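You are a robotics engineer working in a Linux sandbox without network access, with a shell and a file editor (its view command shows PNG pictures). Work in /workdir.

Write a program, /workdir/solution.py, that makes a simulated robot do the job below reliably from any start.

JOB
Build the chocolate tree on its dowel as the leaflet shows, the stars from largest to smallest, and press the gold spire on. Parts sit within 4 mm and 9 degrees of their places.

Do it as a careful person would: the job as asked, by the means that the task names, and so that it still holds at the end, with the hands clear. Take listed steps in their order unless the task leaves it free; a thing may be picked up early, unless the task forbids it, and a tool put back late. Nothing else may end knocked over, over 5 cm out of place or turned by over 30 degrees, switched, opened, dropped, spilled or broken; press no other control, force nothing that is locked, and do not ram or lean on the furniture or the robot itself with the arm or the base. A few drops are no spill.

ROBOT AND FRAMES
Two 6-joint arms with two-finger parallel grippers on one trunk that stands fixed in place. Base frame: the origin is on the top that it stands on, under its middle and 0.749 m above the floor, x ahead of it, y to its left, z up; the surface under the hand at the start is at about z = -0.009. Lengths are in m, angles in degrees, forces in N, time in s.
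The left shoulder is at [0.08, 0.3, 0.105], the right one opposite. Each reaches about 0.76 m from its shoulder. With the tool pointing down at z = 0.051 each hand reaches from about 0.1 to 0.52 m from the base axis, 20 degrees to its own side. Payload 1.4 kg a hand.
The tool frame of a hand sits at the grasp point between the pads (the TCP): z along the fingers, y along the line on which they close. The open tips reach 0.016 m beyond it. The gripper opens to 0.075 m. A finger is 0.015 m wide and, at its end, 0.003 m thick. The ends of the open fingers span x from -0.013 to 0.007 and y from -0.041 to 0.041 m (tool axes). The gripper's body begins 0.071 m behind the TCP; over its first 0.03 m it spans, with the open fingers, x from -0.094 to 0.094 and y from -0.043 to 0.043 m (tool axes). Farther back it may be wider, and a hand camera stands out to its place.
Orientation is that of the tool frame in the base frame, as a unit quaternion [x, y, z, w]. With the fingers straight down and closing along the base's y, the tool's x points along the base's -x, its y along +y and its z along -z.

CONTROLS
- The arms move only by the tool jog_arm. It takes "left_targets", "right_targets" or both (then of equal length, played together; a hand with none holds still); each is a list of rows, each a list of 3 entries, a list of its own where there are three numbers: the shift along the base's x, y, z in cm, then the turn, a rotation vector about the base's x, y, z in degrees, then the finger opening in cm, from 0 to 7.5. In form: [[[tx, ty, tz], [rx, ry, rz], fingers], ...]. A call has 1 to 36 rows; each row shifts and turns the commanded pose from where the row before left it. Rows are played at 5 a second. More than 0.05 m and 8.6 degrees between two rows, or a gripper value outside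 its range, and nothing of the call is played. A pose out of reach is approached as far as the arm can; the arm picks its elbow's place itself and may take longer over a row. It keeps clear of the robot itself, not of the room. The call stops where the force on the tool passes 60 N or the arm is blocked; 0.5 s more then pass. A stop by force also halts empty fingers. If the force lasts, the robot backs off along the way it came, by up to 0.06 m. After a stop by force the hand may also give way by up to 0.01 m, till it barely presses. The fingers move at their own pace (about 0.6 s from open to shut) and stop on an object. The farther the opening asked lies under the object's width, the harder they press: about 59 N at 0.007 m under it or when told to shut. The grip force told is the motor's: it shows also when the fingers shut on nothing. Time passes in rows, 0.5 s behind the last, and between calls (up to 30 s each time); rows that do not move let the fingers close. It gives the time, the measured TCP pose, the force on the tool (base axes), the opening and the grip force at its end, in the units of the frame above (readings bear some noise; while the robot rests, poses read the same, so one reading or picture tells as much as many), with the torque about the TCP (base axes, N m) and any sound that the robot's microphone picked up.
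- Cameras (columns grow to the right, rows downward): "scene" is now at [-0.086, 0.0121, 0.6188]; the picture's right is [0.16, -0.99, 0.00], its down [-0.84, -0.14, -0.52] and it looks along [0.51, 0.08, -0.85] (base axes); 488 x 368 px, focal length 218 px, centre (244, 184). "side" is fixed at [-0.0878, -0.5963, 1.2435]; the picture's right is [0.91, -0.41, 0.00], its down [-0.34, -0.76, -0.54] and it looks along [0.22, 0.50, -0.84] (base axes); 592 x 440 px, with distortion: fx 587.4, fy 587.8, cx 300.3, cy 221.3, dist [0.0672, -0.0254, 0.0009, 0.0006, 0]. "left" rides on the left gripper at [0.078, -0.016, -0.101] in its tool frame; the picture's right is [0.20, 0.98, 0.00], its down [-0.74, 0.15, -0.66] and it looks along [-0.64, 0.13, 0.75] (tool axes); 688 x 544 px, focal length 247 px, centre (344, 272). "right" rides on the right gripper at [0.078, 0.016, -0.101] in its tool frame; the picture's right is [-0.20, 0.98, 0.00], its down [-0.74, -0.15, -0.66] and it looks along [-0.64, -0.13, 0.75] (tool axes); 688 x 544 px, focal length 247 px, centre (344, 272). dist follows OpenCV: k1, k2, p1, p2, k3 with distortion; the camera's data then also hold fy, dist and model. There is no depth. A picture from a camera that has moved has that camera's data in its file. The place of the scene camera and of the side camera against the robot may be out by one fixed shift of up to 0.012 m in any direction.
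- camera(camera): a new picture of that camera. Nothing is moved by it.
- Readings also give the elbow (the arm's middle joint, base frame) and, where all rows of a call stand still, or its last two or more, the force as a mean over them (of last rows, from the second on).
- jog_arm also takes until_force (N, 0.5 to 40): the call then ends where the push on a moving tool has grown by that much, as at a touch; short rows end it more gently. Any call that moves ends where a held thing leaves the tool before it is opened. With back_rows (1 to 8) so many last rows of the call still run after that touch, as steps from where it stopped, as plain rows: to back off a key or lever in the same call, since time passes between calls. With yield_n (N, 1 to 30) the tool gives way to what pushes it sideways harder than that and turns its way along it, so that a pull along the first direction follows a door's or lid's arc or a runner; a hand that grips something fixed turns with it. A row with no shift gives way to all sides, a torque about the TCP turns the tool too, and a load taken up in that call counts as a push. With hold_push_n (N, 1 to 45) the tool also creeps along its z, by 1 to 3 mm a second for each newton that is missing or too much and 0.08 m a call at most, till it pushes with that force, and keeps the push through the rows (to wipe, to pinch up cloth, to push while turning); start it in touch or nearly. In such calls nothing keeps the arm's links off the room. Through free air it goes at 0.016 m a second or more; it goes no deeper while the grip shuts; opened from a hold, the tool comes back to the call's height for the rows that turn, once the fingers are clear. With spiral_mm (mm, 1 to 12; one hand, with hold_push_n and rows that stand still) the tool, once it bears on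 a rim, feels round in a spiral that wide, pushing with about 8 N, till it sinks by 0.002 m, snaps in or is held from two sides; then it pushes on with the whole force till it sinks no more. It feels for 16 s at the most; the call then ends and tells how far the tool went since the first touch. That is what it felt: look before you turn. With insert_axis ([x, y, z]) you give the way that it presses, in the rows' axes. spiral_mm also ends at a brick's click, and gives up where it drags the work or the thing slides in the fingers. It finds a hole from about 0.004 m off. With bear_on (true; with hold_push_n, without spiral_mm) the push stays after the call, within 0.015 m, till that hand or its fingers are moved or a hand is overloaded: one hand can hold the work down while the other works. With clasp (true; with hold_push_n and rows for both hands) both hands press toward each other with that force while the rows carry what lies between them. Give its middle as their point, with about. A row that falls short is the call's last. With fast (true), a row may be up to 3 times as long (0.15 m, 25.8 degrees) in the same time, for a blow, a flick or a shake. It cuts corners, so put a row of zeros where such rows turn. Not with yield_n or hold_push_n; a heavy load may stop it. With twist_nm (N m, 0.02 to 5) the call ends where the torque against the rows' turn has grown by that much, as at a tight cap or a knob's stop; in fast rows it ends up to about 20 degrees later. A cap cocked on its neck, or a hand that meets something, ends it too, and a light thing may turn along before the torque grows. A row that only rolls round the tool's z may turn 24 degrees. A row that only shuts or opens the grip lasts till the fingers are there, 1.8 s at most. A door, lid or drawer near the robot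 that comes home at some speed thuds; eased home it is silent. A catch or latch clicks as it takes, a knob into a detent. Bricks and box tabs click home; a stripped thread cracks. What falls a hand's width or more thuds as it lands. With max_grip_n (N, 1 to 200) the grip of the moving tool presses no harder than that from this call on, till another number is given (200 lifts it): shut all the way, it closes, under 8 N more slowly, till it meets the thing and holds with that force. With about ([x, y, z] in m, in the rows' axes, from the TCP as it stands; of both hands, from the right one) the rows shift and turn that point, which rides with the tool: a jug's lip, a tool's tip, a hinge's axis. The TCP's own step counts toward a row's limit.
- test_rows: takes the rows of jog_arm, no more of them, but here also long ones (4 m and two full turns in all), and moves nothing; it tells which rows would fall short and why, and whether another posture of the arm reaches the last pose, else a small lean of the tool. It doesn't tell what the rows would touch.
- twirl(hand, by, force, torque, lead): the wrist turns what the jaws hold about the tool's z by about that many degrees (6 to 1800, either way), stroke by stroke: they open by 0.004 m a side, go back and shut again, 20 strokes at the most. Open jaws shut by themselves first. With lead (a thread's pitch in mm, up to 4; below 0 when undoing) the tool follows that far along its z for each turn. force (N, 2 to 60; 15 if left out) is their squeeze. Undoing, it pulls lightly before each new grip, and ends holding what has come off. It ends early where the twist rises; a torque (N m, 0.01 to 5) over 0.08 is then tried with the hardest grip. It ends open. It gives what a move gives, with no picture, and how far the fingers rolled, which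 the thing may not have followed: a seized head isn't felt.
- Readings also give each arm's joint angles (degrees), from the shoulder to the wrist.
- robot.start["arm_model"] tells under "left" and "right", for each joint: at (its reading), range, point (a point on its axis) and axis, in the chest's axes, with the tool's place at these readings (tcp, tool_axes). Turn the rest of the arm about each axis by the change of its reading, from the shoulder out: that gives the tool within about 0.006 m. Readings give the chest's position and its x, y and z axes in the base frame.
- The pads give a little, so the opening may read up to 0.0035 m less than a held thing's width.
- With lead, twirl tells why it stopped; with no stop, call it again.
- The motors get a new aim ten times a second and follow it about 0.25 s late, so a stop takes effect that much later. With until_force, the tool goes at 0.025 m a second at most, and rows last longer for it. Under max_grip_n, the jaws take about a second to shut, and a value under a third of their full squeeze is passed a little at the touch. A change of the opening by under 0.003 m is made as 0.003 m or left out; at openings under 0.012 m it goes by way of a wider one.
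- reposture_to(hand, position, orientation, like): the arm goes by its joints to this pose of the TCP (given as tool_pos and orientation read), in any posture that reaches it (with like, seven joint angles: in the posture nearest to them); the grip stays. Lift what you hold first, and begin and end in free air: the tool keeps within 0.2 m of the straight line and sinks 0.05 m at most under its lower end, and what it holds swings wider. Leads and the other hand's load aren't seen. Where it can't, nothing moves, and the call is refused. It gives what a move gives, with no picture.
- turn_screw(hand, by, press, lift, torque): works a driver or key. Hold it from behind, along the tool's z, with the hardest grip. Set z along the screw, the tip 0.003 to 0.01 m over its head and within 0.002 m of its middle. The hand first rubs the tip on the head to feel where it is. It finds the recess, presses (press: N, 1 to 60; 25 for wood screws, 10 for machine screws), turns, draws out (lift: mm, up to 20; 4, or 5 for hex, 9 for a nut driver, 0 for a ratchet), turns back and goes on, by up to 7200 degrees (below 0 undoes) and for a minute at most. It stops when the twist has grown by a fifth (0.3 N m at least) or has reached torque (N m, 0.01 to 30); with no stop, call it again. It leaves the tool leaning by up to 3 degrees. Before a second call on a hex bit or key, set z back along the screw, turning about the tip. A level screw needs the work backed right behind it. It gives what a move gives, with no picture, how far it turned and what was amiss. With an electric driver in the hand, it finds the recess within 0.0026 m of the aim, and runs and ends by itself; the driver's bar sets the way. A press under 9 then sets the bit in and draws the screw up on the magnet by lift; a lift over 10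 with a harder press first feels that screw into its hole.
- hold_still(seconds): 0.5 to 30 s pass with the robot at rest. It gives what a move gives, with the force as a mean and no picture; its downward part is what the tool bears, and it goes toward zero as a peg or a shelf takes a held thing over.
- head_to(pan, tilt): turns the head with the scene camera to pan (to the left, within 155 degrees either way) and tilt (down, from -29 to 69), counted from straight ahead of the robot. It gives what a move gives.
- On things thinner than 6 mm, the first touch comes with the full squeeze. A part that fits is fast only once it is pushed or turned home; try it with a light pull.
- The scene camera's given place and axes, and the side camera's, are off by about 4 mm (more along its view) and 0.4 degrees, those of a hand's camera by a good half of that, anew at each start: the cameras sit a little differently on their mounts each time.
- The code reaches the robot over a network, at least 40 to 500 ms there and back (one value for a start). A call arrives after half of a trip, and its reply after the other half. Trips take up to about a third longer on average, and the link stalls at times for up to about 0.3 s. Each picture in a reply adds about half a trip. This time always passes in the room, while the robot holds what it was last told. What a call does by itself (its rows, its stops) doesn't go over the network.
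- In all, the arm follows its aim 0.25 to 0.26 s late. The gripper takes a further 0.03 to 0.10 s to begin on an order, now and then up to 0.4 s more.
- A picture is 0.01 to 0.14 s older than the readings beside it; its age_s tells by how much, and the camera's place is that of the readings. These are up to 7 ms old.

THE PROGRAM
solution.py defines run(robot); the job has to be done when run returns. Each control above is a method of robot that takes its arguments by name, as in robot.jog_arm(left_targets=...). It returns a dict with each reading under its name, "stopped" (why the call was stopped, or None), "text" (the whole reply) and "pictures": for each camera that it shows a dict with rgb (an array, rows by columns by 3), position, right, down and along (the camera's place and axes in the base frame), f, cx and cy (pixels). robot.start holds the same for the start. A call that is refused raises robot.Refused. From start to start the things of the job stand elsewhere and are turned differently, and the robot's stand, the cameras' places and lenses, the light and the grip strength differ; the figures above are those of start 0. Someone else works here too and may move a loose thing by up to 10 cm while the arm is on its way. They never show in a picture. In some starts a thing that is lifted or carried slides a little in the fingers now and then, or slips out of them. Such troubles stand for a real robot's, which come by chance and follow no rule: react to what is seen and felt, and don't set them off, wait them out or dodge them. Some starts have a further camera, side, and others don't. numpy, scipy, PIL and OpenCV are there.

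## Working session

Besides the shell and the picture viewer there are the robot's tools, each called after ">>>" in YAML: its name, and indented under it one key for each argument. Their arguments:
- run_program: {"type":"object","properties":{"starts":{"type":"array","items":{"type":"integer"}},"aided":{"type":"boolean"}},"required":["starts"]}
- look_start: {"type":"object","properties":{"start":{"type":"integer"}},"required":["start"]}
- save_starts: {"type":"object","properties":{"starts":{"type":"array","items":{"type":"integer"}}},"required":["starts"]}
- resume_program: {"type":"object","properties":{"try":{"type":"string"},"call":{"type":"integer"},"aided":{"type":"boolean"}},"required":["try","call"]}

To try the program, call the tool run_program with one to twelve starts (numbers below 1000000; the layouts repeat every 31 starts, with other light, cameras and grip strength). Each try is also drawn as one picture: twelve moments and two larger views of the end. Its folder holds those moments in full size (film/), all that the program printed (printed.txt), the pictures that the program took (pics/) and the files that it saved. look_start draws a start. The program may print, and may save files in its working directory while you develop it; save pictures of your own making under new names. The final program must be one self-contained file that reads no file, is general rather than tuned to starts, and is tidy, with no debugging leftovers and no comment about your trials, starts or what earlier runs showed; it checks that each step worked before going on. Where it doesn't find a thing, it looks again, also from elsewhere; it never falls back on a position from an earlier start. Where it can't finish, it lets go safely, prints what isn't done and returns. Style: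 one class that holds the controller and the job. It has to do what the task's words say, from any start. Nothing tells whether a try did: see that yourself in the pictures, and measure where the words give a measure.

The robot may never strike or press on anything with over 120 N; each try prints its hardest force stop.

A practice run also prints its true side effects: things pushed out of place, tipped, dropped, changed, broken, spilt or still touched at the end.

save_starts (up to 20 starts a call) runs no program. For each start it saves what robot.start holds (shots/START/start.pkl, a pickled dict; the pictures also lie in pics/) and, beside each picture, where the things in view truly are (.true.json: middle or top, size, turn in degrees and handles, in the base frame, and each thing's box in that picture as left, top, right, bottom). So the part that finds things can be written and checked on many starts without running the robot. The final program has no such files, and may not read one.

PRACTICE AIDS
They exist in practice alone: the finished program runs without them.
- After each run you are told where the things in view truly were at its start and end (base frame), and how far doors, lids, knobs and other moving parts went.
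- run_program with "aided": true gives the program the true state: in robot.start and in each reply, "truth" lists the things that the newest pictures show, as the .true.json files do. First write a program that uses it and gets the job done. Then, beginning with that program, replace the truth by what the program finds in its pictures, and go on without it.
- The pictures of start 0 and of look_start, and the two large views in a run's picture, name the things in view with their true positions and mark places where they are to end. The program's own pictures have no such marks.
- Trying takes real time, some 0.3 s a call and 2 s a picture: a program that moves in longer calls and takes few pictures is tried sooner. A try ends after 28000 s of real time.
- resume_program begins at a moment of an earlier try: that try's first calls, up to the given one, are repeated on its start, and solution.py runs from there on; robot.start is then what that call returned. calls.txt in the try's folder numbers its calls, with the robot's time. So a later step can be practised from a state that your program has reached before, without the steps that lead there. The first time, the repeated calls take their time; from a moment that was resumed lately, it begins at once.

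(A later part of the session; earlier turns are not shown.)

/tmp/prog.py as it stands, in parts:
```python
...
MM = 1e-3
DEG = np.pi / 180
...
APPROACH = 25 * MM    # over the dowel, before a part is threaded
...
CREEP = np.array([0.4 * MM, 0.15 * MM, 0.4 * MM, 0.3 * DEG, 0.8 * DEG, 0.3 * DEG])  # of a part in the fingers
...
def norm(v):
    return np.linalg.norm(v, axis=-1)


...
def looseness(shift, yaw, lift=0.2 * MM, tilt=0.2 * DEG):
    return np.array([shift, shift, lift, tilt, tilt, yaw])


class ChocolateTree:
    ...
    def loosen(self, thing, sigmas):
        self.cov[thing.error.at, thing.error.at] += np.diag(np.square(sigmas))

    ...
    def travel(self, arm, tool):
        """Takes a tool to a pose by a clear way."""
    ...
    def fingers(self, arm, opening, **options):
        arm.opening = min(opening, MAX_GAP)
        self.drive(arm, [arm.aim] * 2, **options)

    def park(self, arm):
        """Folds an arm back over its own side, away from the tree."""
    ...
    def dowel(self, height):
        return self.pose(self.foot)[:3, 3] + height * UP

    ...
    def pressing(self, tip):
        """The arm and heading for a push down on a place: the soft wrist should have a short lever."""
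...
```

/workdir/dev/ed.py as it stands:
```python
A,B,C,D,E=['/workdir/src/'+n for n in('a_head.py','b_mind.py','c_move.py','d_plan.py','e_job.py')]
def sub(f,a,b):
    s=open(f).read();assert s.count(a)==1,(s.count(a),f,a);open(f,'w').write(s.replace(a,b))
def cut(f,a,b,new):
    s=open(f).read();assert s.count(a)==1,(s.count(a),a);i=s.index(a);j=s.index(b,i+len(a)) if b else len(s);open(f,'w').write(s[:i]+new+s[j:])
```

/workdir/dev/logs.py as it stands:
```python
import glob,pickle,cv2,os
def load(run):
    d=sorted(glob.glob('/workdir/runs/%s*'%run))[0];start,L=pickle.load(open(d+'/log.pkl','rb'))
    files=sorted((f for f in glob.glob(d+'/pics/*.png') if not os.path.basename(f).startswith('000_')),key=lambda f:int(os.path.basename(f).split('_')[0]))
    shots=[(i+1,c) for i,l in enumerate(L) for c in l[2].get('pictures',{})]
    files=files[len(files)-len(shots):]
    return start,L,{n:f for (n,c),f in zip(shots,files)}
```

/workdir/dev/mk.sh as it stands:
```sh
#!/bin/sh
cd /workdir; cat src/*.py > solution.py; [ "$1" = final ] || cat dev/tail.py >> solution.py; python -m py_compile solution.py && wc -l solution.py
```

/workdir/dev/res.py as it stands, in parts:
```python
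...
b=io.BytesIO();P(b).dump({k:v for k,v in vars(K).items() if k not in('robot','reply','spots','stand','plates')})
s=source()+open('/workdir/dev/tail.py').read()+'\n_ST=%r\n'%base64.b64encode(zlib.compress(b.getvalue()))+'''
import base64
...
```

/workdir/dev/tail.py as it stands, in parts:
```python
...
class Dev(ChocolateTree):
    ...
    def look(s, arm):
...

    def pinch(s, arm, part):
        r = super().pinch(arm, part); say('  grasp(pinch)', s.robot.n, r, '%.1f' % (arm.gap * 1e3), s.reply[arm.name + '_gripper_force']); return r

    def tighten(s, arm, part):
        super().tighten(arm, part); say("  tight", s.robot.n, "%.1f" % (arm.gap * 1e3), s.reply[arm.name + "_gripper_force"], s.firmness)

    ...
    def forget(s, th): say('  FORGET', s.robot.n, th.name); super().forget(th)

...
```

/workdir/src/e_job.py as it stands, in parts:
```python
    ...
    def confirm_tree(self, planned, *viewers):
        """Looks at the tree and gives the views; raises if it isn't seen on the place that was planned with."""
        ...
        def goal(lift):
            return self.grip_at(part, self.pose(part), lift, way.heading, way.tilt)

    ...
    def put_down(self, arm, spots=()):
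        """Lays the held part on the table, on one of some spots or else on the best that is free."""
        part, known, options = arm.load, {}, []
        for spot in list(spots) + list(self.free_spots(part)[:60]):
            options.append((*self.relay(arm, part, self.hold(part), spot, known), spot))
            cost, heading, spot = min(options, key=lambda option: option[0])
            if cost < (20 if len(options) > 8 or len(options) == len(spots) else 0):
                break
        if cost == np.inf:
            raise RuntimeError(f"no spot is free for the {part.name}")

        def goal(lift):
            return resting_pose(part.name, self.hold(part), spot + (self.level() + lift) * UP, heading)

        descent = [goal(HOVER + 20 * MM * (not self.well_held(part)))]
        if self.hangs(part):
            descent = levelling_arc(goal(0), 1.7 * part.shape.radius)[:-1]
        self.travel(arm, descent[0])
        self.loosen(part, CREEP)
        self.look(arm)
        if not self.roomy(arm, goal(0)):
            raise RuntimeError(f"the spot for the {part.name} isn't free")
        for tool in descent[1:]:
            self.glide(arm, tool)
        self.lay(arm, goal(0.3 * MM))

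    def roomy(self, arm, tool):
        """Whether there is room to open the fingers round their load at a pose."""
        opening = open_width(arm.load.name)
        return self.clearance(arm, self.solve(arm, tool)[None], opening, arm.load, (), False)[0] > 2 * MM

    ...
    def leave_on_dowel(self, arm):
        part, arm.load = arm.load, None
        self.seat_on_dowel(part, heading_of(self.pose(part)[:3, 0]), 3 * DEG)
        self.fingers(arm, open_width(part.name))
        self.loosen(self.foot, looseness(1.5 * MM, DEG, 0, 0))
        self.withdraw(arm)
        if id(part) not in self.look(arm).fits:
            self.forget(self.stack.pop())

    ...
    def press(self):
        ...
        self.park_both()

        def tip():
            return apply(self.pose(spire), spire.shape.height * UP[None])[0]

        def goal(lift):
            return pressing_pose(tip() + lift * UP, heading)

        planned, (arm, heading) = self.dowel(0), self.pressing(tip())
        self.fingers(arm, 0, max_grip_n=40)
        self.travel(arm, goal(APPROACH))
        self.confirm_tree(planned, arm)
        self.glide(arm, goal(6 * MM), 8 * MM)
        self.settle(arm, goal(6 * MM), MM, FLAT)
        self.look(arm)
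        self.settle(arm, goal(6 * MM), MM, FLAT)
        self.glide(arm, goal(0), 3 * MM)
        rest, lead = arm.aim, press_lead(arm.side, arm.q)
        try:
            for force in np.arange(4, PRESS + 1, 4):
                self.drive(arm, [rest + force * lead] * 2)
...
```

```bash
cd /workdir; cp dev/src_067/*.py src/; python - <<'EOF'
s=open('/workdir/dev/tail.py').read()
i=s.index('    def pinch');j=s.index('    def tighten')
open('/workdir/dev/tail.py','w').write(s[:i]+s[j:])
EOF
grep -n "PLAN\|put_down\|glance\|PRINT\|FORGET" runs/069_start36/dev.txt | head -30; cat dev/replay.py | cut -c1-200
```

```text
1:  glance 1 leaflet True [518.1 216.5]
2:  glance 2 foot True [288.6 -57.8]
3:  glance 9 foot True [ 0.2 -0.2]
5:  glance 13 foot True [ 0.2 -0.1]
7:  glance 17 foot True [ 0.1 -0. ]
12:  glance 32 foot True [ 0. -0.]
19:PLAN 93 t104 spire right h40 a-20 cost 3.5 relay [ 18.  -20.5]
24:  glance 117 foot False [0. 0.]
25:  look 117 r put_down fits 5 known 15 | spire MISS [-2.5  4.2 -2.1] tilt83 | foot MISS [  69.6 -130.2    3. ] tilt0
26:  glance 125 foot False [0. 0.]
28:  FORGET 128 spire
29:  glance 129 foot False [0. 0.]
31:PRINT Trouble: the spire isn't where it was.
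32:  glance 132 foot True [-54.5 126.1]
47:  FORGET 189 trunk
48:  FORGET 189 star 1
49:  FORGET 189 ring
50:  FORGET 189 star 2
51:  FORGET 189 ring
52:  FORGET 189 star 3
53:  FORGET 189 ring
54:  FORGET 189 star 4
55:  FORGET 189 ring
56:  FORGET 189 star 5
57:  FORGET 189 ring
58:  FORGET 189 star 6
59:PRINT Trouble: the spire can't be found.
74:  FORGET 239 trunk
75:  FORGET 239 star 1
76:  FORGET 239 ring
"""Replays a run with its own source up to a call; gives the live object."""
import sys;sys.path.insert(0,'/workdir/dev')
from common import *
from logs import load
class Stop(BaseException): pass
class Replay:
    class Refused(Exception): pass
    def __init__(s,run,upto): s.start,s.L,s.F=load(run);s.i=0;s.upto=upto
    def reply(s,n):
        r=dict(s.L[n-1][2]);r['pictures']={c:{**p,'rgb':cv2.imread(s.F[n])[:,:,::-1].copy()} for c,p in r.get('pictures',{}).items()};return r
    def __getattr__(s,name):
        def call(**k):
            if s.i+1>=s.upto or s.i>=len(s.L): raise Stop
            s.i+=1;assert s.L[s.i-1][0]==name,(s.i,name,s.L[s.i-1][0])
            if 'refused' in s.L[s.i-1][2]: raise s.Refused(s.L[s.i-1][2]['refused'])
            return s.reply(s.i)
        return call
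def replay(run,upto,hook=None):
    """state just before call number upto, as an object of the CURRENT source"""
    d=sorted(glob.glob('/workdir/runs/%s*'%run))[0];f=f'/tmp/rp_{os.path.basename(d)}_{upto}.pkl';R=Replay(run,upto)
    if not os.path.exists(f) or hook:
        m=types.ModuleType('old');exec(compile(open(d+'/solution.py').read(),d+'/solution.py','exec'),m.__dict__);m.print=lambda *a:0
        J=m.Dev(m.Spy(R))
        if hook: hook(J,m)
        try: J.run()
        except Stop: pass
        pickle.dump({k:v for k,v in vars(J).items() if k!='robot' and not callable(v)},open(f,'wb'))
    K=ChocolateTree(Record(start=R.start));K.__dict__.update(pickle.load(open(f,'rb')));K.robot=R
    for t in K.things: t.shape=SHAPES[t.name]
    return K
def view_at(K,n):
    r=K.robot.reply(n);c=list(r['pictures'])[0];return K.view_of(r['pictures'][c],K.arms.get(c)),r.get('truth')
import io,functools
class U(pickle.Unpickler):
    def persistent_load(s,n): return SHAPES[n]
@functools.lru_cache(2)
def snaps(run):
    d=sorted(glob.glob('/workdir/runs/%s*'%run))[0];R=Replay(run,10**9)
    if not os.path.exists(d+'/snap.pkl'):
        m=types.ModuleType('old');exec(compile(open(d+'/solution.py').read(),d+'/solution.py','exec'),m.__dict__);m.print=lambda *a:0
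        J=m.Dev(m.Spy(R));S={};vo=J.view_of
        class P(pickle.Pickler):
            def persistent_id(s,o): return next((n for n,v in m.SHAPES.items() if v is o),None) if type(o) is Record else None
        def view_of(p,a):
            b=io.BytesIO();P(b).dump({k:v for k,v in vars(J).items() if k not in('robot','reply') and not callable(v)});S[R.i]=b.getvalue();return vo(p,a)
        J.view_of=view_of
        try: J.run()
        except (Stop,Exception): pass
        pickle.dump(S,open(d+'/snap.pkl','wb'))
    return R,pickle.load(open(d+'/snap.pkl','rb'))
def at(run,n):
    """the state before picture n was studied, as an object of the current source, with that view and the truth"""
    R,S=snaps(run);K=ChocolateTree(Record(start=R.start));new=dict(vars(K));K.__dict__.update(U(io.BytesIO(S[n])).load());K.robot=R
    for a,b in list(zip(K.things,new['things']))+list(zip(K.arms.values(),new['arms'].values())):
        for k,v in vars(b).items():
            if not hasattr(a,k): setattr(a,k,v)
    return (K,*view_at(K,n))
```

```bash
cd /workdir/dev; cat > e14.py <<'EOF'
from ed import *
sub(E,'''        self.travel(arm, descent[0])
        self.loosen(part, CREEP)
        self.look(arm)
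        if not self.roomy(arm, goal(0)):''','''        tree_known = not self.foot.misses
        self.travel(arm, descent[0])
        self.loosen(part, CREEP)
        self.look(arm)
        if tree_known and self.foot.misses or not self.roomy(arm, goal(0)):''')
sub(E,'''        planned, (arm, heading) = self.dowel(0), self.pressing(tip())
        self.fingers(arm, 0, max_grip_n=40)
        self.travel(arm, goal(APPROACH))
        self.confirm_tree(planned, arm)
''','''        def confirm_spire():
            if id(spire) not in self.look(arm).fits or norm(self.dowel(0) - planned) > 15 * MM:
                self.park(arm)
                self.foot.misses += 1
                self.forget(self.stack.pop())
                raise RuntimeError("the spire isn't where it was")

        planned, (arm, heading) = self.dowel(0), self.pressing(tip())
        self.fingers(arm, 0, max_grip_n=40)
        self.travel(arm, goal(APPROACH))
        confirm_spire()
''')
sub(E,'''        self.loosen(self.foot, looseness(1.5 * MM, DEG, 0, 0))
        self.look(arm)

    def next_part''','''        self.loosen(self.foot, looseness(1.5 * MM, DEG, 0, 0))
        confirm_spire()

    def next_part''')
EOF
python e14.py; cd ..; diff -r dev/src_067 src; sh dev/mk.sh
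```

```text
diff -r dev/src_067/e_job.py src/e_job.py
130a131
>         tree_known = not self.foot.misses
134c135
<         if not self.roomy(arm, goal(0)):
---
>         if tree_known and self.foot.misses or not self.roomy(arm, goal(0)):
338a340,346
>         def confirm_spire():
>             if id(spire) not in self.look(arm).fits or norm(self.dowel(0) - planned) > 15 * MM:
>                 self.park(arm)
>                 self.foot.misses += 1
>                 self.forget(self.stack.pop())
>                 raise RuntimeError("the spire isn't where it was")
> 
342c350
<         self.confirm_tree(planned, arm)
---
>         confirm_spire()
359c367
<         self.look(arm)
---
>         confirm_spire()
2224 solution.py
```

>>> run_program:
  starts: [254,255,256,257,258,259,260,261,262,263,264,265]

```text
start 254: the program ran to its end; ended at 1272 s after 1193 calls; force stops 0; side effects: none; picture: runs/074_start254/film.png
truly, at the start (base frame, m): marble tree foot middle [0.363, -0.026, 0.103], turned -80.0 degrees; chocolate trunk middle [0.211, 0.078, 0.013], turned -56.0 degrees; chocolate star middle [0.574, -0.191, 0.006], turned -9.0 degrees; white chocolate ring middle [0.134, -0.041, 0.007], turned -7.0 degrees; chocolate star middle [0.307, 0.197, 0.006], turned -90.0 degrees; white chocolate ring middle [0.184, 0.166, 0.007], turned 103.0 degrees; chocolate star middle [0.289, 0.357, 0.006], turned 39.0 degrees; white chocolate ring middle [0.239, -0.241, 0.007], turned 33.0 degrees; chocolate star middle [0.397, -0.178, 0.006], turned -157.0 degrees; white chocolate ring middle [0.472, -0.33, 0.007], turned -97.0 degrees; chocolate star middle [0.413, 0.3, 0.006], turned -82.0 degrees; white chocolate ring middle [0.568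, 0.023, 0.007], turned -143.0 degrees; chocolate star middle [0.279, -0.432, 0.006], turned 162.0 degrees; gold spire middle [0.478, 0.026, 0.013], turned -72.0 degrees; chocolate tree leaflet middle [0.563, 0.322, 0.132], turned -85.0 degrees
truly, at the end (base frame, m): marble tree foot middle [0.365, -0.024, 0.103], turned -80.0 degrees; chocolate trunk middle [0.365, -0.024, 0.037], turned -106.0 degrees; chocolate star middle [0.365, -0.024, 0.056], turned 11.0 degrees; white chocolate ring middle [0.364, -0.024, 0.095], turned 20.0 degrees; chocolate star middle [0.365, -0.024, 0.082], turned -19.0 degrees; white chocolate ring middle [0.365, -0.023, 0.146], turned 68.0 degrees; chocolate star middle [0.365, -0.024, 0.108], turned -49.0 degrees; white chocolate ring middle [0.364, -0.024, 0.121], turned 58.0 degrees; chocolate star middle [0.365, -0.024, 0.134], turned -79.0 degrees; white chocolate ring middle [0.365, -0.024, 0.172], turned -42.0 degrees; chocolate star middle [0.365, -0.024, 0.159], turned -110.0 degrees; chocolate star middle [0.365, -0.024, 0.185], turned -140.0 degrees; gold spire middle [0.365, -0.024, 0.226], turned -123.0 degrees; chocolate tree leaflet middle [0.563, 0.322, 0.132], turned -85.0 degrees
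Trouble: the ring didn't go onto the dowel.
Trouble: the star 2 didn't go onto the dowel.
stack 13 snapped True calls 1193 pics 210 clock 1272.3 cpu 81

start 255: the program ran to its end; ended at 1545 s after 1220 calls; force stops 0; side effects: none; picture: runs/074_start255/film.png
truly, at the start (base frame, m): marble tree foot middle [0.41, 0.102, 0.097], turned -166.0 degrees; chocolate trunk middle [0.272, 0.278, 0.007], turned 114.0 degrees; chocolate star middle [0.241, -0.266, 0.0], turned -13.0 degrees; white chocolate ring middle [0.426, 0.369, 0.001], turned 114.0 degrees; chocolate star middle [0.555, 0.243, 0.0], turned -149.0 degrees; white chocolate ring middle [0.184, 0.155, 0.001], turned 78.0 degrees; chocolate star middle [0.396, 0.478, 0.0], turned -50.0 degrees; white chocolate ring middle [0.473, -0.132, 0.001], turned -122.0 degrees; chocolate star middle [0.267, -0.02, 0.0], turned -168.0 degrees; white chocolate ring middle [0.438, -0.081, 0.001], turned 25.0 degrees; chocolate star middle [0.628, 0.383, 0.0], turned 140.0 degrees; white chocolate ring middle [0.607, 0.112, 0.001], turned 63.0 degrees; chocolate star middle [0.12, -0.145, 0.0], turned 58.0 degrees; gold spire middle [0.508, -0.039, 0.008], turned 69.0 degrees; chocolate tree leaflet middle [0.789, 0.092, 0.127], turned -136.0 degrees
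truly, at the end (base frame, m): marble tree foot middle [0.41, 0.103, 0.097], turned -166.0 degrees; chocolate trunk middle [0.41, 0.103, 0.031], turned 78.0 degrees; chocolate star middle [0.411, 0.103, 0.05], turned 59.0 degrees; white chocolate ring middle [0.411, 0.103, 0.167], turned 69.0 degrees; chocolate star middle [0.41, 0.103, 0.076], turned -151.0 degrees; white chocolate ring middle [0.41, 0.103, 0.089], turned 53.0 degrees; chocolate star middle [0.41, 0.103, 0.102], turned -122.0 degrees; white chocolate ring middle [0.41, 0.103, 0.141], turned -106.0 degrees; chocolate star middle [0.41, 0.103, 0.128], turned -92.0 degrees; white chocolate ring middle [0.41, 0.104, 0.063], turned 40.0 degrees; chocolate star middle [0.41, 0.104, 0.154], turned 118.0 degrees; white chocolate ring middle [0.41, 0.103, 0.115], turned 43.0 degrees; chocolate star middle [0.409, 0.103, 0.18], turned 147.0 degrees; gold spire middle [0.41, 0.103, 0.221], turned 158.0 degrees
Trouble: the ring slipped out of the fingers.
Trouble: the star 3 didn't go onto the dowel.
Trouble: the ring isn't where it was.
stack 13 snapped True calls 1220 pics 212 clock 1545.3 cpu 84

start 256: the program ran to its end; ended at 575 s after 448 calls; force stops 0; side effects: none; picture: runs/074_start256/film.png
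truly, at the start (base frame, m): marble tree foot middle [0.493, -0.149, 0.102], turned -22.0 degrees; chocolate trunk middle [0.212, 0.097, 0.012], turned -54.0 degrees; chocolate star middle [0.399, -0.431, 0.005], turned -133.0 degrees; white chocolate ring middle [0.259, 0.174, 0.006], turned 57.0 degrees; chocolate star middle [0.373, 0.047, 0.005], turned -101.0 degrees; white chocolate ring middle [0.374, 0.197, 0.006], turned 178.0 degrees; chocolate star middle [0.252, 0.392, 0.005], turned 38.0 degrees; white chocolate ring middle [0.248, -0.436, 0.006], turned 70.0 degrees; chocolate star middle [0.184, -0.084, 0.005], turned 85.0 degrees; white chocolate ring middle [0.29, -0.081, 0.006], turned -101.0 degrees; chocolate star middle [0.454, 0.277, 0.005], turned 65.0 degrees; white chocolate ring middle [0.483, 0.366, 0.006], turned 83.0 degrees; chocolate star middle [0.078, -0.129, 0.005], turned 34.0 degrees; gold spire middle [0.274, -0.295, 0.012], turned 178.0 degrees; chocolate tree leaflet middle [0.645, 0.195, 0.132], turned -93.0 degrees
truly, at the end (base frame, m): marble tree foot middle [0.493, -0.149, 0.102], turned -22.0 degrees; chocolate trunk middle [0.493, -0.149, 0.036], turned -79.0 degrees; chocolate star middle [0.113, 0.064, 0.005], turned -150.0 degrees; white chocolate ring middle [0.259, 0.174, 0.006], turned 57.0 degrees; chocolate star middle [0.373, 0.047, 0.005], turned -101.0 degrees; white chocolate ring middle [0.374, 0.197, 0.006], turned 178.0 degrees; chocolate star middle [0.252, 0.392, 0.005], turned 38.0 degrees; white chocolate ring middle [0.248, -0.436, 0.006], turned 70.0 degrees; chocolate star middle [0.184, -0.084, 0.005], turned 85.0 degrees; white chocolate ring middle [0.288, -0.082, 0.006], turned -99.0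 degrees; chocolate star middle [0.454, 0.277, 0.005], turned 65.0 degrees; white chocolate ring middle [0.483, 0.366, 0.006], turned 83.0 degrees; chocolate star middle [0.078, -0.129, 0.005], turned 34.0 degrees; gold spire middle [0.274, -0.295, 0.012], turned 178.0 degrees
Trouble: the right arm was stopped: a pose was out of reach.
Trouble: the star 1 isn't where it was.
Trouble: the right arm was stopped: a pose was out of reach.
Trouble: the right arm got no grip on the star 1.
Trouble: the star 1 didn't go onto the dowel.
Trouble: the right arm got no grip on the star 1.
Trouble: things have moved round the star 1.
Trouble: the star 1 didn't go onto the dowel.
Trouble: the right arm got no grip on the star 1.
Trouble: the star 1 slipped out of the fingers.
Trouble: row 1 steps farther than a row can; nothing moved.
Not done: these parts aren't on the tree: star 1, ring, star 2, ring, star 3, ring, star 4, ring, star 5, ring, star 6, spire
stack 1 snapped False calls 448 pics 62 clock 575.0 cpu 37

start 257: the program ran to its end; ended at 1442 s after 1056 calls; force stops 0; side effects: none; picture: runs/074_start257/film.png
truly, at the start (base frame, m): marble tree foot middle [0.299, 0.092, 0.098], turned -179.0 degrees; chocolate trunk middle [0.359, 0.489, 0.007], turned 98.0 degrees; chocolate star middle [0.535, -0.162, 0.0], turned 145.0 degrees; white chocolate ring middle [0.495, 0.126, 0.001], turned 122.0 degrees; chocolate star middle [0.25, 0.284, 0.0], turned -5.0 degrees; white chocolate ring middle [0.276, -0.178, 0.001], turned -75.0 degrees; chocolate star middle [0.44, 0.292, 0.0], turned 172.0 degrees; white chocolate ring middle [0.331, -0.184, 0.001], turned 131.0 degrees; chocolate star middle [0.416, -0.327, 0.0], turned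 173.0 degrees; white chocolate ring middle [0.271, -0.053, 0.001], turned 141.0 degrees; chocolate star middle [0.514, 0.431, 0.0], turned 113.0 degrees; white chocolate ring middle [0.482, 0.054, 0.001], turned 73.0 degrees; chocolate star middle [0.144, -0.171, 0.0], turned -145.0 degrees; gold spire middle [0.548, -0.022, 0.008], turned -180.0 degrees; chocolate tree leaflet middle [0.676, 0.233, 0.127], turned -93.0 degrees
truly, at the end (base frame, m): marble tree foot middle [0.299, 0.092, 0.098], turned -179.0 degrees; chocolate trunk middle [0.299, 0.092, 0.031], turned 28.0 degrees; chocolate star middle [0.299, 0.091, 0.05], turned -149.0 degrees; white chocolate ring middle [0.299, 0.092, 0.115], turned 113.0 degrees; chocolate star middle [0.299, 0.092, 0.076], turned 61.0 degrees; white chocolate ring middle [0.299, 0.092, 0.141], turned -40.0 degrees; chocolate star middle [0.299, 0.092, 0.102], turned 91.0 degrees; white chocolate ring middle [0.298, 0.092, 0.167], turned 151.0 degrees; chocolate star middle [0.299, 0.092, 0.128], turned -178.0 degrees; white chocolate ring middle [0.299, 0.092, 0.063], turned 147.0 degrees; chocolate star middle [0.299, 0.091, 0.154], turned 32.0 degrees; white chocolate ring middle [0.299, 0.092, 0.089], turned 102.0 degrees; chocolate star middle [0.298, 0.092, 0.18], turned -59.0 degrees; gold spire middle [0.299, 0.092, 0.221], turned -127.0 degrees
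stack 13 snapped True calls 1056 pics 179 clock 1442.2 cpu 72

start 258: the program ran to its end; ended at 1390 s after 972 calls; force stops 0; side effects: none; picture: runs/074_start258/film.png
truly, at the start (base frame, m): marble tree foot middle [0.331, -0.218, 0.094], turned -97.0 degrees; chocolate trunk middle [0.42, 0.149, 0.004], turned -50.0 degrees; chocolate star middle [0.229, -0.629, -0.003], turned 15.0 degrees; white chocolate ring middle [0.144, -0.009, -0.002], turned 158.0 degrees; chocolate star middle [0.136, -0.125, -0.003], turned 146.0 degrees; white chocolate ring middle [0.35, -0.348, -0.002], turned 3.0 degrees; chocolate star middle [0.279, 0.145, -0.003], turned -87.0 degrees; white chocolate ring middle [0.274, -0.442, -0.002], turned -172.0 degrees; chocolate star middle [0.366, -0.431, -0.003], turned -18.0 degrees; white chocolate ring middle [0.484, -0.263, -0.002], turned -126.0 degrees; chocolate star middle [0.378, -0.061, -0.003], turned -152.0 degrees; white chocolate ring middle [0.531, 0.077, -0.002], turned 1.0 degrees; chocolate star middle [0.116, -0.436, -0.003], turned -90.0 degrees; gold spire middle [0.564, -0.343, 0.005], turned 105.0 degrees; chocolate tree leaflet middle [0.678, 0.019, 0.124], turned -96.0 degrees
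truly, at the end (base frame, m): marble tree foot middle [0.339, -0.213, 0.094], turned -97.0 degrees; chocolate trunk middle [0.339, -0.212, 0.028], turned -97.0 degrees; chocolate star middle [0.339, -0.213, 0.047], turned 130.0 degrees; white chocolate ring middle [0.339, -0.213, 0.138], turned 88.0 degrees; chocolate star middle [0.339, -0.214, 0.073], turned -141.0 degrees; white chocolate ring middle [0.339, -0.213, 0.06], turned 27.0 degrees; chocolate star middle [0.339, -0.214, 0.099], turned -111.0 degrees; white chocolate ring middle [0.339, -0.213, 0.112], turned -122.0 degrees; chocolate star middle [0.339, -0.214, 0.125], turned 39.0 degrees; white chocolate ring middle [0.339, -0.213, 0.086], turned -133.0 degrees; chocolate star middle [0.339, -0.213, 0.151], turned -112.0 degrees; white chocolate ring middle [0.339, -0.213, 0.164], turned -9.0 degrees; chocolate star middle [0.339, -0.213, 0.177], turned 39.0 degrees; gold spire middle [0.339, -0.213, 0.218], turned 109.0 degrees
stack 13 snapped True calls 972 pics 176 clock 1390.1 cpu 68

start 259: the program ran to its end; ended at 1171 s after 1069 calls; force stops 0; side effects: none; picture: runs/074_start259/film.png
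truly, at the start (base frame, m): marble tree foot middle [0.196, -0.053, 0.097], turned -94.0 degrees; chocolate trunk middle [0.464, -0.071, 0.006], turned 145.0 degrees; chocolate star middle [0.49, -0.409, -0.001], turned 5.0 degrees; white chocolate ring middle [0.276, 0.082, 0.0], turned -10.0 degrees; chocolate star middle [0.405, 0.129, -0.001], turned 27.0 degrees; white chocolate ring middle [0.293, -0.418, 0.0], turned -89.0 degrees; chocolate star middle [0.385, 0.372, -0.001], turned 3.0 degrees; white chocolate ring middle [0.505, -0.139, 0.0], turned -69.0 degrees; chocolate star middle [0.214, -0.291, -0.001], turned -101.0 degrees; white chocolate ring middle [0.327, -0.278, 0.0], turned 29.0 degrees; chocolate star middle [0.504, 0.308, -0.001], turned 130.0 degrees; white chocolate ring middle [0.166, 0.161, 0.0], turned 33.0 degrees; chocolate star middle [0.097, -0.453, -0.001], turned -135.0 degrees; gold spire middle [0.336, -0.118, 0.007], turned 97.0 degrees; chocolate tree leaflet middle [0.66, 0.16, 0.126], turned -95.0 degrees
truly, at the end (base frame, m): marble tree foot middle [0.196, -0.053, 0.097], turned -94.0 degrees; chocolate star middle [0.196, -0.052, 0.049], turned 70.0 degrees; white chocolate ring middle [0.197, -0.053, 0.062], turned -5.0 degrees; chocolate star middle [0.196, -0.052, 0.075], turned -20.0 degrees; white chocolate ring middle [0.196, -0.053, 0.166], turned 15.0 degrees; chocolate star middle [0.196, -0.052, 0.101], turned -110.0 degrees; white chocolate ring middle [0.197, -0.052, 0.14], turned -10.0 degrees; chocolate star middle [0.196, -0.053, 0.127], turned 100.0 degrees; white chocolate ring middle [0.196, -0.053, 0.114], turned 89.0 degrees; chocolate star middle [0.196, -0.052, 0.153], turned 71.0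 degrees; white chocolate ring middle [0.197, -0.052, 0.088], turned -44.0 degrees; chocolate star middle [0.196, -0.053, 0.179], turned 99.0 degrees; gold spire middle [0.196, -0.053, 0.22], turned 125.0 degrees
Trouble: the star 4 slipped out of the fingers.
Trouble: the left arm has no clear way.
stack 13 snapped True calls 1069 pics 180 clock 1170.6 cpu 85

start 260: the program ran to its end; ended at 1097 s after 955 calls; force stops 0; side effects: none; picture: runs/074_start260/film.png
truly, at the start (base frame, m): marble tree foot middle [0.179, 0.026, 0.094], turned -60.0 degrees; chocolate trunk middle [0.474, 0.228, 0.003], turned -118.0 degrees; chocolate star middle [0.654, -0.097, -0.004], turned 71.0 degrees; white chocolate ring middle [0.284, 0.34, -0.003], turned -93.0 degrees; chocolate star middle [0.354, 0.171, -0.004], turned -139.0 degrees; white chocolate ring middle [0.311, -0.279, -0.003], turned 124.0 degrees; chocolate star middle [0.252, 0.423, -0.004], turned 18.0 degrees; white chocolate ring middle [0.203, -0.117, -0.003], turned -177.0 degrees; chocolate star middle [0.378, -0.181, -0.004], turned -161.0 degrees; white chocolate ring middle [0.397, 0.024, -0.003], turned -169.0 degrees; chocolate star middle [0.395, 0.351, -0.004], turned 86.0 degrees; white chocolate ring middle [0.477, 0.299, -0.003], turned -71.0 degrees; chocolate star middle [0.385, -0.045, -0.004], turned 98.0 degrees; gold spire middle [0.515, 0.034, 0.004], turned 118.0 degrees; chocolate tree leaflet middle [0.617, 0.365, 0.123], turned -85.0 degrees
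truly, at the end (base frame, m): marble tree foot middle [0.179, 0.026, 0.094], turned -60.0 degrees; chocolate trunk middle [0.179, 0.026, 0.027], turned -172.0 degrees; chocolate star middle [0.179, 0.026, 0.046], turned 99.0 degrees; white chocolate ring middle [0.179, 0.026, 0.111], turned 153.0 degrees; chocolate star middle [0.179, 0.026, 0.072], turned -171.0 degrees; white chocolate ring middle [0.179, 0.026, 0.137], turned -166.0 degrees; chocolate star middle [0.179, 0.027, 0.098], turned -21.0 degrees; white chocolate ring middle [0.179, 0.026, 0.059], turned 164.0 degrees; chocolate star middle [0.179, 0.026, 0.124], turned -171.0 degrees; white chocolate ring middle [0.179, 0.026, 0.085], turned -148.0 degrees; chocolate star middle [0.179, 0.027, 0.15], turned 39.0 degrees; white chocolate ring middle [0.18, 0.026, 0.163], turned -142.0 degrees; chocolate star middle [0.179, 0.026, 0.176], turned 69.0 degrees; gold spire middle [0.179, 0.026, 0.217], turned -104.0 degrees; chocolate tree leaflet middle [0.617, 0.365, 0.123], turned -85.0 degrees
stack 13 snapped True calls 955 pics 173 clock 1097.2 cpu 69

start 261: the program ran to its end; ended at 1186 s after 945 calls; force stops 0; side effects: none; picture: runs/074_start261/film.png
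truly, at the start (base frame, m): marble tree foot middle [0.241, -0.069, 0.097], turned 78.0 degrees; chocolate trunk middle [0.497, 0.083, 0.007], turned -71.0 degrees; chocolate star middle [0.472, -0.451, 0.0], turned 24.0 degrees; white chocolate ring middle [0.279, 0.063, 0.001], turned -168.0 degrees; chocolate star middle [0.403, 0.223, 0.0], turned 171.0 degrees; white chocolate ring middle [0.247, -0.351, 0.001], turned -2.0 degrees; chocolate star middle [0.184, 0.22, 0.0], turned 97.0 degrees; white chocolate ring middle [0.332, -0.225, 0.001], turned -7.0 degrees; chocolate star middle [0.478, -0.058, 0.0], turned -11.0 degrees; white chocolate ring middle [0.424, -0.31, 0.001], turned 7.0 degrees; chocolate star middle [0.404, 0.351, 0.0], turned -21.0 degrees; white chocolate ring middle [0.41, 0.034, 0.001], turned 51.0 degrees; chocolate star middle [0.477, -0.154, 0.0], turned 73.0 degrees; gold spire middle [0.361, 0.113, 0.007], turned -143.0 degrees; chocolate tree leaflet middle [0.657, 0.238, 0.126], turned -92.0 degrees
truly, at the end (base frame, m): marble tree foot middle [0.25, -0.122, 0.097], turned 78.0 degrees; chocolate trunk middle [0.25, -0.122, 0.031], turned -34.0 degrees; chocolate star middle [0.249, -0.123, 0.05], turned 111.0 degrees; white chocolate ring middle [0.249, -0.123, 0.089], turned 167.0 degrees; chocolate star middle [0.249, -0.123, 0.076], turned 141.0 degrees; white chocolate ring middle [0.25, -0.123, 0.14], turned 8.0 degrees; chocolate star middle [0.249, -0.122, 0.102], turned -10.0 degrees; white chocolate ring middle [0.25, -0.122, 0.063], turned 11.0 degrees; chocolate star middle [0.249, -0.122, 0.127], turned -39.0 degrees; white chocolate ring middle [0.25, -0.122, 0.166], turned 47.0 degrees; chocolate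 star middle [0.249, -0.123, 0.153], turned -70.0 degrees; white chocolate ring middle [0.249, -0.122, 0.114], turned 75.0 degrees; chocolate star middle [0.25, -0.123, 0.179], turned 81.0 degrees; gold spire middle [0.25, -0.122, 0.22], turned 110.0 degrees
stack 13 snapped True calls 945 pics 167 clock 1185.7 cpu 69

start 262: the program ran to its end; ended at 1438 s after 989 calls; force stops 0; side effects: none; picture: runs/074_start262/film.png
truly, at the start (base frame, m): marble tree foot middle [0.351, 0.029, 0.098], turned -93.0 degrees; chocolate trunk middle [0.216, -0.013, 0.008], turned -41.0 degrees; chocolate star middle [0.39, -0.208, 0.001], turned -76.0 degrees; white chocolate ring middle [0.096, 0.089, 0.002], turned 121.0 degrees; chocolate star middle [0.284, 0.233, 0.001], turned 107.0 degrees; white chocolate ring middle [0.212, 0.067, 0.002], turned -11.0 degrees; chocolate star middle [0.265, 0.431, 0.001], turned 73.0 degrees; white chocolate ring middle [0.472, -0.32, 0.002], turned -124.0 degrees; chocolate star middle [0.546, -0.094, 0.001], turned 162.0 degrees; white chocolate ring middle [0.386, -0.318, 0.002], turned 1.0 degrees; chocolate star middle [0.408, 0.298, 0.001], turned 127.0 degrees; white chocolate ring middle [0.604, 0.052, 0.002], turned 152.0 degrees; chocolate star middle [0.365, -0.428, 0.001], turned -21.0 degrees; gold spire middle [0.194, -0.165, 0.009], turned 4.0 degrees; chocolate tree leaflet middle [0.611, 0.328, 0.128], turned -87.0 degrees
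truly, at the end (base frame, m): marble tree foot middle [0.355, -0.052, 0.098], turned -94.0 degrees; chocolate trunk middle [0.355, -0.051, 0.032], turned -16.0 degrees; chocolate star middle [0.355, -0.052, 0.051], turned -50.0 degrees; white chocolate ring middle [0.355, -0.051, 0.168], turned -169.0 degrees; chocolate star middle [0.355, -0.051, 0.077], turned 41.0 degrees; white chocolate ring middle [0.355, -0.052, 0.064], turned -31.0 degrees; chocolate star middle [0.355, -0.052, 0.103], turned -49.0 degrees; white chocolate ring middle [0.356, -0.052, 0.142], turned -67.0 degrees; chocolate star middle [0.355, -0.051, 0.129], turned 161.0 degrees; white chocolate ring middle [0.356, -0.051, 0.09], turned 56.0 degrees; chocolate star middle [0.355, -0.051, 0.155], turned 131.0 degrees; chocolate star middle [0.355, -0.052, 0.181], turned 40.0 degrees; gold spire middle [0.355, -0.052, 0.222], turned 129.0 degrees; chocolate tree leaflet middle [0.611, 0.328, 0.128], turned -87.0 degrees
stack 13 snapped True calls 989 pics 172 clock 1438.1 cpu 63

start 263: the program ran to its end; ended at 1293 s after 1032 calls; force stops 0; side effects: none; picture: runs/074_start263/film.png
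truly, at the start (base frame, m): marble tree foot middle [0.15, 0.038, 0.1], turned 77.0 degrees; chocolate trunk middle [0.446, 0.308, 0.01], turned 98.0 degrees; chocolate star middle [0.52, -0.363, 0.003], turned -75.0 degrees; white chocolate ring middle [0.385, 0.145, 0.004], turned 114.0 degrees; chocolate star middle [0.518, -0.122, 0.003], turned -48.0 degrees; white chocolate ring middle [0.259, -0.264, 0.004], turned 51.0 degrees; chocolate star middle [0.342, 0.39, 0.003], turned 128.0 degrees; white chocolate ring middle [0.33, 0.016, 0.004], turned 11.0 degrees; chocolate star middle [0.342, -0.08, 0.003], turned 140.0 degrees; white chocolate ring middle [0.199, -0.177, 0.004], turned 158.0 degrees; chocolate star middle [0.502, 0.421, 0.003], turned 123.0 degrees; white chocolate ring middle [0.119, 0.167, 0.004], turned -18.0 degrees; chocolate star middle [0.139, -0.41, 0.003], turned 91.0 degrees; gold spire middle [0.215, -0.347, 0.011], turned -176.0 degrees; chocolate tree leaflet middle [0.657, 0.232, 0.13], turned -97.0 degrees
truly, at the end (base frame, m): marble tree foot middle [0.15, 0.037, 0.1], turned 77.0 degrees; chocolate trunk middle [0.151, 0.038, 0.034], turned -10.0 degrees; chocolate star middle [0.15, 0.037, 0.053], turned -10.0 degrees; white chocolate ring middle [0.15, 0.037, 0.118], turned 148.0 degrees; chocolate star middle [0.15, 0.038, 0.079], turned -40.0 degrees; white chocolate ring middle [0.15, 0.037, 0.17], turned 57.0 degrees; chocolate star middle [0.15, 0.037, 0.105], turned 49.0 degrees; white chocolate ring middle [0.15, 0.037, 0.144], turned -24.0 degrees; chocolate star middle [0.15, 0.038, 0.131], turned 140.0 degrees; white chocolate ring middle [0.15, 0.037, 0.092], turned 132.0 degrees; chocolate star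 middle [0.151, 0.037, 0.157], turned 50.0 degrees; white chocolate ring middle [0.15, 0.037, 0.066], turned -87.0 degrees; chocolate star middle [0.15, 0.038, 0.183], turned -100.0 degrees; gold spire middle [0.15, 0.037, 0.224], turned -97.0 degrees
Trouble: the ring isn't where it was.
stack 13 snapped True calls 1032 pics 175 clock 1293.0 cpu 73

start 264: the program ran to its end; ended at 1122 s after 984 calls; force stops 0; side effects: none; picture: runs/074_start264/film.png
truly, at the start (base frame, m): marble tree foot middle [0.346, 0.091, 0.1], turned -81.0 degrees; chocolate trunk middle [0.224, 0.153, 0.01], turned 87.0 degrees; chocolate star middle [0.621, -0.132, 0.003], turned -111.0 degrees; white chocolate ring middle [0.265, 0.224, 0.004], turned 87.0 degrees; chocolate star middle [0.296, 0.379, 0.003], turned 35.0 degrees; white chocolate ring middle [0.448, -0.082, 0.004], turned 107.0 degrees; chocolate star middle [0.445, 0.291, 0.003], turned 94.0 degrees; white chocolate ring middle [0.296, -0.194, 0.004], turned 142.0 degrees; chocolate star middle [0.559, 0.034, 0.003], turned -51.0 degrees; white chocolate ring middle [0.365, -0.243, 0.004], turned 132.0 degrees; chocolate star middle [0.495, 0.422, 0.003], turned 114.0 degrees; white chocolate ring middle [0.373, -0.058, 0.004], turned -124.0 degrees; chocolate star middle [0.197, 0.057, 0.003], turned -111.0 degrees; gold spire middle [0.409, -0.148, 0.01], turned 120.0 degrees; chocolate tree leaflet middle [0.653, 0.313, 0.129], turned -93.0 degrees
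truly, at the end (base frame, m): marble tree foot middle [0.346, 0.091, 0.1], turned -81.0 degrees; chocolate trunk middle [0.346, 0.092, 0.034], turned 122.0 degrees; chocolate star middle [0.345, 0.091, 0.053], turned -100.0 degrees; white chocolate ring middle [0.346, 0.091, 0.091], turned 76.0 degrees; chocolate star middle [0.346, 0.091, 0.079], turned -70.0 degrees; white chocolate ring middle [0.345, 0.091, 0.117], turned 82.0 degrees; chocolate star middle [0.346, 0.091, 0.104], turned 80.0 degrees; white chocolate ring middle [0.345, 0.091, 0.143], turned 177.0 degrees; chocolate star middle [0.345, 0.091, 0.13], turned -10.0 degrees; chocolate star middle [0.346, 0.091, 0.156], turned 80.0 degrees; white chocolate ring middle [0.346, 0.091, 0.066], turned -108.0 degrees; chocolate star middle [0.346, 0.091, 0.182], turned -71.0 degrees; gold spire middle [0.346, 0.091, 0.223], turned -138.0 degrees; chocolate tree leaflet middle [0.653, 0.313, 0.129], turned -93.0 degrees
Trouble: the star 5 slipped out of the fingers.
stack 13 snapped True calls 984 pics 182 clock 1122.0 cpu 72

start 265: the program ran to its end; ended at 1091 s after 991 calls; force stops 0; side effects: none; picture: runs/074_start265/film.png
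truly, at the start (base frame, m): marble tree foot middle [0.371, -0.056, 0.095], turned 14.0 degrees; chocolate trunk middle [0.204, -0.024, 0.005], turned -147.0 degrees; chocolate star middle [0.555, -0.185, -0.002], turned 103.0 degrees; white chocolate ring middle [0.503, 0.221, -0.001], turned -175.0 degrees; chocolate star middle [0.314, 0.129, -0.002], turned -72.0 degrees; white chocolate ring middle [0.447, -0.28, -0.001], turned 166.0 degrees; chocolate star middle [0.252, 0.278, -0.002], turned 158.0 degrees; white chocolate ring middle [0.238, -0.283, -0.001], turned 100.0 degrees; chocolate star middle [0.575, -0.378, -0.002], turned -92.0 degrees; white chocolate ring middle [0.453, -0.218, -0.001], turned -166.0 degrees; chocolate star middle [0.428, 0.329, -0.002], turned -1.0 degrees; white chocolate ring middle [0.435, 0.115, -0.001], turned -122.0 degrees; chocolate star middle [0.183, -0.419, -0.002], turned -28.0 degrees; gold spire middle [0.517, -0.484, 0.005], turned -150.0 degrees; chocolate tree leaflet middle [0.64, 0.242, 0.124], turned -88.0 degrees
truly, at the end (base frame, m): marble tree foot middle [0.372, -0.056, 0.095], turned 14.0 degrees; chocolate trunk middle [0.373, -0.056, 0.029], turned -137.0 degrees; chocolate star middle [0.373, -0.055, 0.048], turned 130.0 degrees; white chocolate ring middle [0.372, -0.055, 0.165], turned 136.0 degrees; chocolate star middle [0.372, -0.056, 0.074], turned -80.0 degrees; white chocolate ring middle [0.373, -0.055, 0.113], turned -155.0 degrees; chocolate star middle [0.373, -0.056, 0.1], turned 129.0 degrees; white chocolate ring middle [0.372, -0.056, 0.139], turned 125.0 degrees; chocolate star middle [0.372, -0.055, 0.126], turned -80.0 degrees; white chocolate ring middle [0.372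, -0.056, 0.061], turned -141.0 degrees; chocolate star middle [0.373, -0.056, 0.152], turned -50.0 degrees; white chocolate ring middle [0.372, -0.055, 0.087], turned -158.0 degrees; chocolate star middle [0.373, -0.055, 0.178], turned 100.0 degrees; gold spire middle [0.372, -0.056, 0.218], turned -143.0 degrees; chocolate tree leaflet middle [0.64, 0.242, 0.124], turned -88.0 degrees
stack 13 snapped True calls 991 pics 177 clock 1091.3 cpu 68
```

```bash
cd /workdir; grep -v "survey\|glance" runs/074_start256/dev.txt | cut -c1-200
```

```text
PLAN 55 t86 trunk right h45 a50 cost 2.6  [21.7  9.8]
  look 58 r confirm fits 7 known 15 | trunk q0.92 n144
  look 63 r confirm fits 6 known 15 | trunk q0.90 n139
  grasp 73 True 36.7 9.1
  look 78 r check_load fits 6 known 15 | trunk q0.92 n62 | foot q0.78 n45
  look 81 r set_on fits 2 known 15 | trunk q0.94 n97 | foot q0.91 n187 | off [-3.9  4.  25.5]
  look 84 r check_load fits 2 known 15 | trunk q0.94 n97 | foot q0.88 n187
  look 91 r set_on fits 2 known 15 | trunk q0.92 n97 | foot q0.90 n230 | off [ 2.9 -0.   5.2]
  look 92 l set_on fits 1 known 15 | trunk MISS | foot q0.97 n110 | off [ 2.1 -0.2  5.5]
  look 95 r set_on fits 2 known 15 | trunk q0.92 n97 | foot q0.93 n230 | off [ 0.6 -0.7  4.4]
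  look 96 l set_on fits 2 known 15 | trunk q0.74 n43 | foot q0.97 n109 | off [6.  1.2 0.5]
  look 102 r set_on fits 2 known 15 | trunk q0.90 n57 | foot q0.90 n223 | off [-0.3 -0.3  6.3]
  look 103 l set_on fits 2 known 15 | trunk q0.82 n42 | foot q1.00 n109 | off [-0.4 -0.3  5.4]
  look 110 r entered fits 2 known 15 | trunk q0.85 n58 | foot q0.97 n236 | off [-0.8 -0.1 -6.4]
  look 111 l entered fits 2 known 15 | trunk q0.76 n45 | foot q1.00 n93 | off [-0.3  0.1 -6.8]
PRINT Trouble: the right arm was stopped: a pose was out of reach.
PLAN 133 t171 star 1 right h317 a35 cost 0.2  [ 40.7 -43.1]
  look 136 r confirm fits 1 known 15 | star 1 MISS
  FORGET 139 star 1
  look 139 r inspect fits 2 known 15 | star 1 q0.89 n295
PRINT Trouble: the star 1 isn't where it was.
PLAN 144 t182 star 1 right h377 a35 cost 0.2  [ 46.5 -40. ]
  look 147 r confirm fits 3 known 15 | star 1 q0.89 n297
  look 151 r confirm fits 3 known 15 | star 1 q0.89 n274
  grasp 159 False 0.0 11.5
PRINT Trouble: the right arm was stopped: a pose was out of reach.
PLAN 165 t208 star 1 right h317 a35 cost 0.2  [ 46.6 -39.9]
  look 168 r confirm fits 1 known 15 | star 1 q0.88 n334
  look 175 r confirm fits 1 known 15 | star 1 q0.90 n308
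PRINT Trouble: the right arm got no grip on the star 1.
PLAN 190 t231 star 1 right h322 a45 cost 0.9  [ 48.3 -38. ]
  look 193 r confirm fits 1 known 15 | star 1 q0.90 n346
  look 200 r confirm fits 1 known 15 | star 1 q0.78 n287
  grasp 211 True 68.2 8.4
  tight 225 67.7 21.6 25
  look 230 r check_load fits 1 known 15 | star 1 q0.63 n225 | foot MISS
  look 233 r set_on fits 6 known 15 | star 1 MISS | foot q0.93 n239 | off [  4.3 -25.3  13. ]
  look 236 r check_load fits 6 known 15 | star 1 MISS | foot q0.94 n238
PRINT Trouble: the star 1 didn't go onto the dowel.
  look 241 r put_down fits 7 known 15 | star 1 q0.78 n230 | foot q0.85 n211
  look 254 r confirm fits 8 known 15 | star 1 q0.92 n256
PLAN 261 t318 star 1 right h372 a40 cost 0.3  [ 46.5 -35.4]
  look 264 r confirm fits 3 known 15 | star 1 q0.92 n315
  look 271 r confirm fits 3 known 15 | star 1 q0.84 n280
  grasp 279 False 0.0 1.4
PRINT Trouble: the right arm got no grip on the star 1.
PLAN 286 t347 star 1 right h432 a30 cost 0.5  [ 46.5 -35.4]
  look 289 r confirm fits 6 known 15 | star 1 q0.88 n277
PRINT Trouble: things have moved round the star 1.
PLAN 294 t359 star 1 right h313 a50 cost 0.8  [ 48.6 -35.9]
  look 297 r confirm fits 1 known 15 | star 1 q0.89 n344
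  look 302 r confirm fits 2 known 15 | star 1 q0.56 n282
  grasp 311 True 68.2 9.5
  tight 328 67.7 27.6 25
  look 333 r check_load fits 2 known 15 | star 1 q0.64 n222 | foot q0.80 n46
  look 336 r set_on fits 5 known 15 | star 1 MISS | foot q0.91 n250 | off [  2.1 -21.8  15.2]
  look 339 r check_load fits 6 known 15 | star 1 MISS | foot q0.91 n249
PRINT Trouble: the star 1 didn't go onto the dowel.
  look 345 r put_down fits 1 known 15 | star 1 MISS | foot MISS
  look 358 r confirm fits 8 known 15 | star 1 q0.74 n272
PLAN 366 t455 star 1 right h85 a35 cost 0.1  [18.6  6. ]
  look 369 r confirm fits 6 known 15 | star 1 q0.91 n289
  look 376 r confirm fits 6 known 15 | star 1 q0.89 n278
  grasp 380 False 27.8 11.8
PRINT Trouble: the right arm got no grip on the star 1.
PLAN 387 t485 star 1 right h145 a30 cost 0.4  [18.5  6. ]
  look 390 r confirm fits 7 known 15 | star 1 q0.90 n283
  look 397 r confirm fits 6 known 15 | star 1 q0.90 n256
  grasp 405 True 67.9 8.2
  tight 411 67.0 12.0 11.797164090000004
  FORGET 415 star 1
PRINT Trouble: the star 1 slipped out of the fingers.
PLAN 424 t536 star 1 right h149 a45 cost 2.9  [17.7  5.9]
  look 428 r confirm fits 6 known 15 | star 1 q0.89 n310
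  look 435 r confirm fits 6 known 15 | star 1 q0.88 n247
  grasp 443 False 0.0 12.7
PRINT Trouble: row 1 steps farther than a row can; nothing moved.
PRINT Not done: these parts aren't on the tree: star 1, ring, star 2, ring, star 3, ring, star 4, ring, star 5, ring, star 6, spire
```

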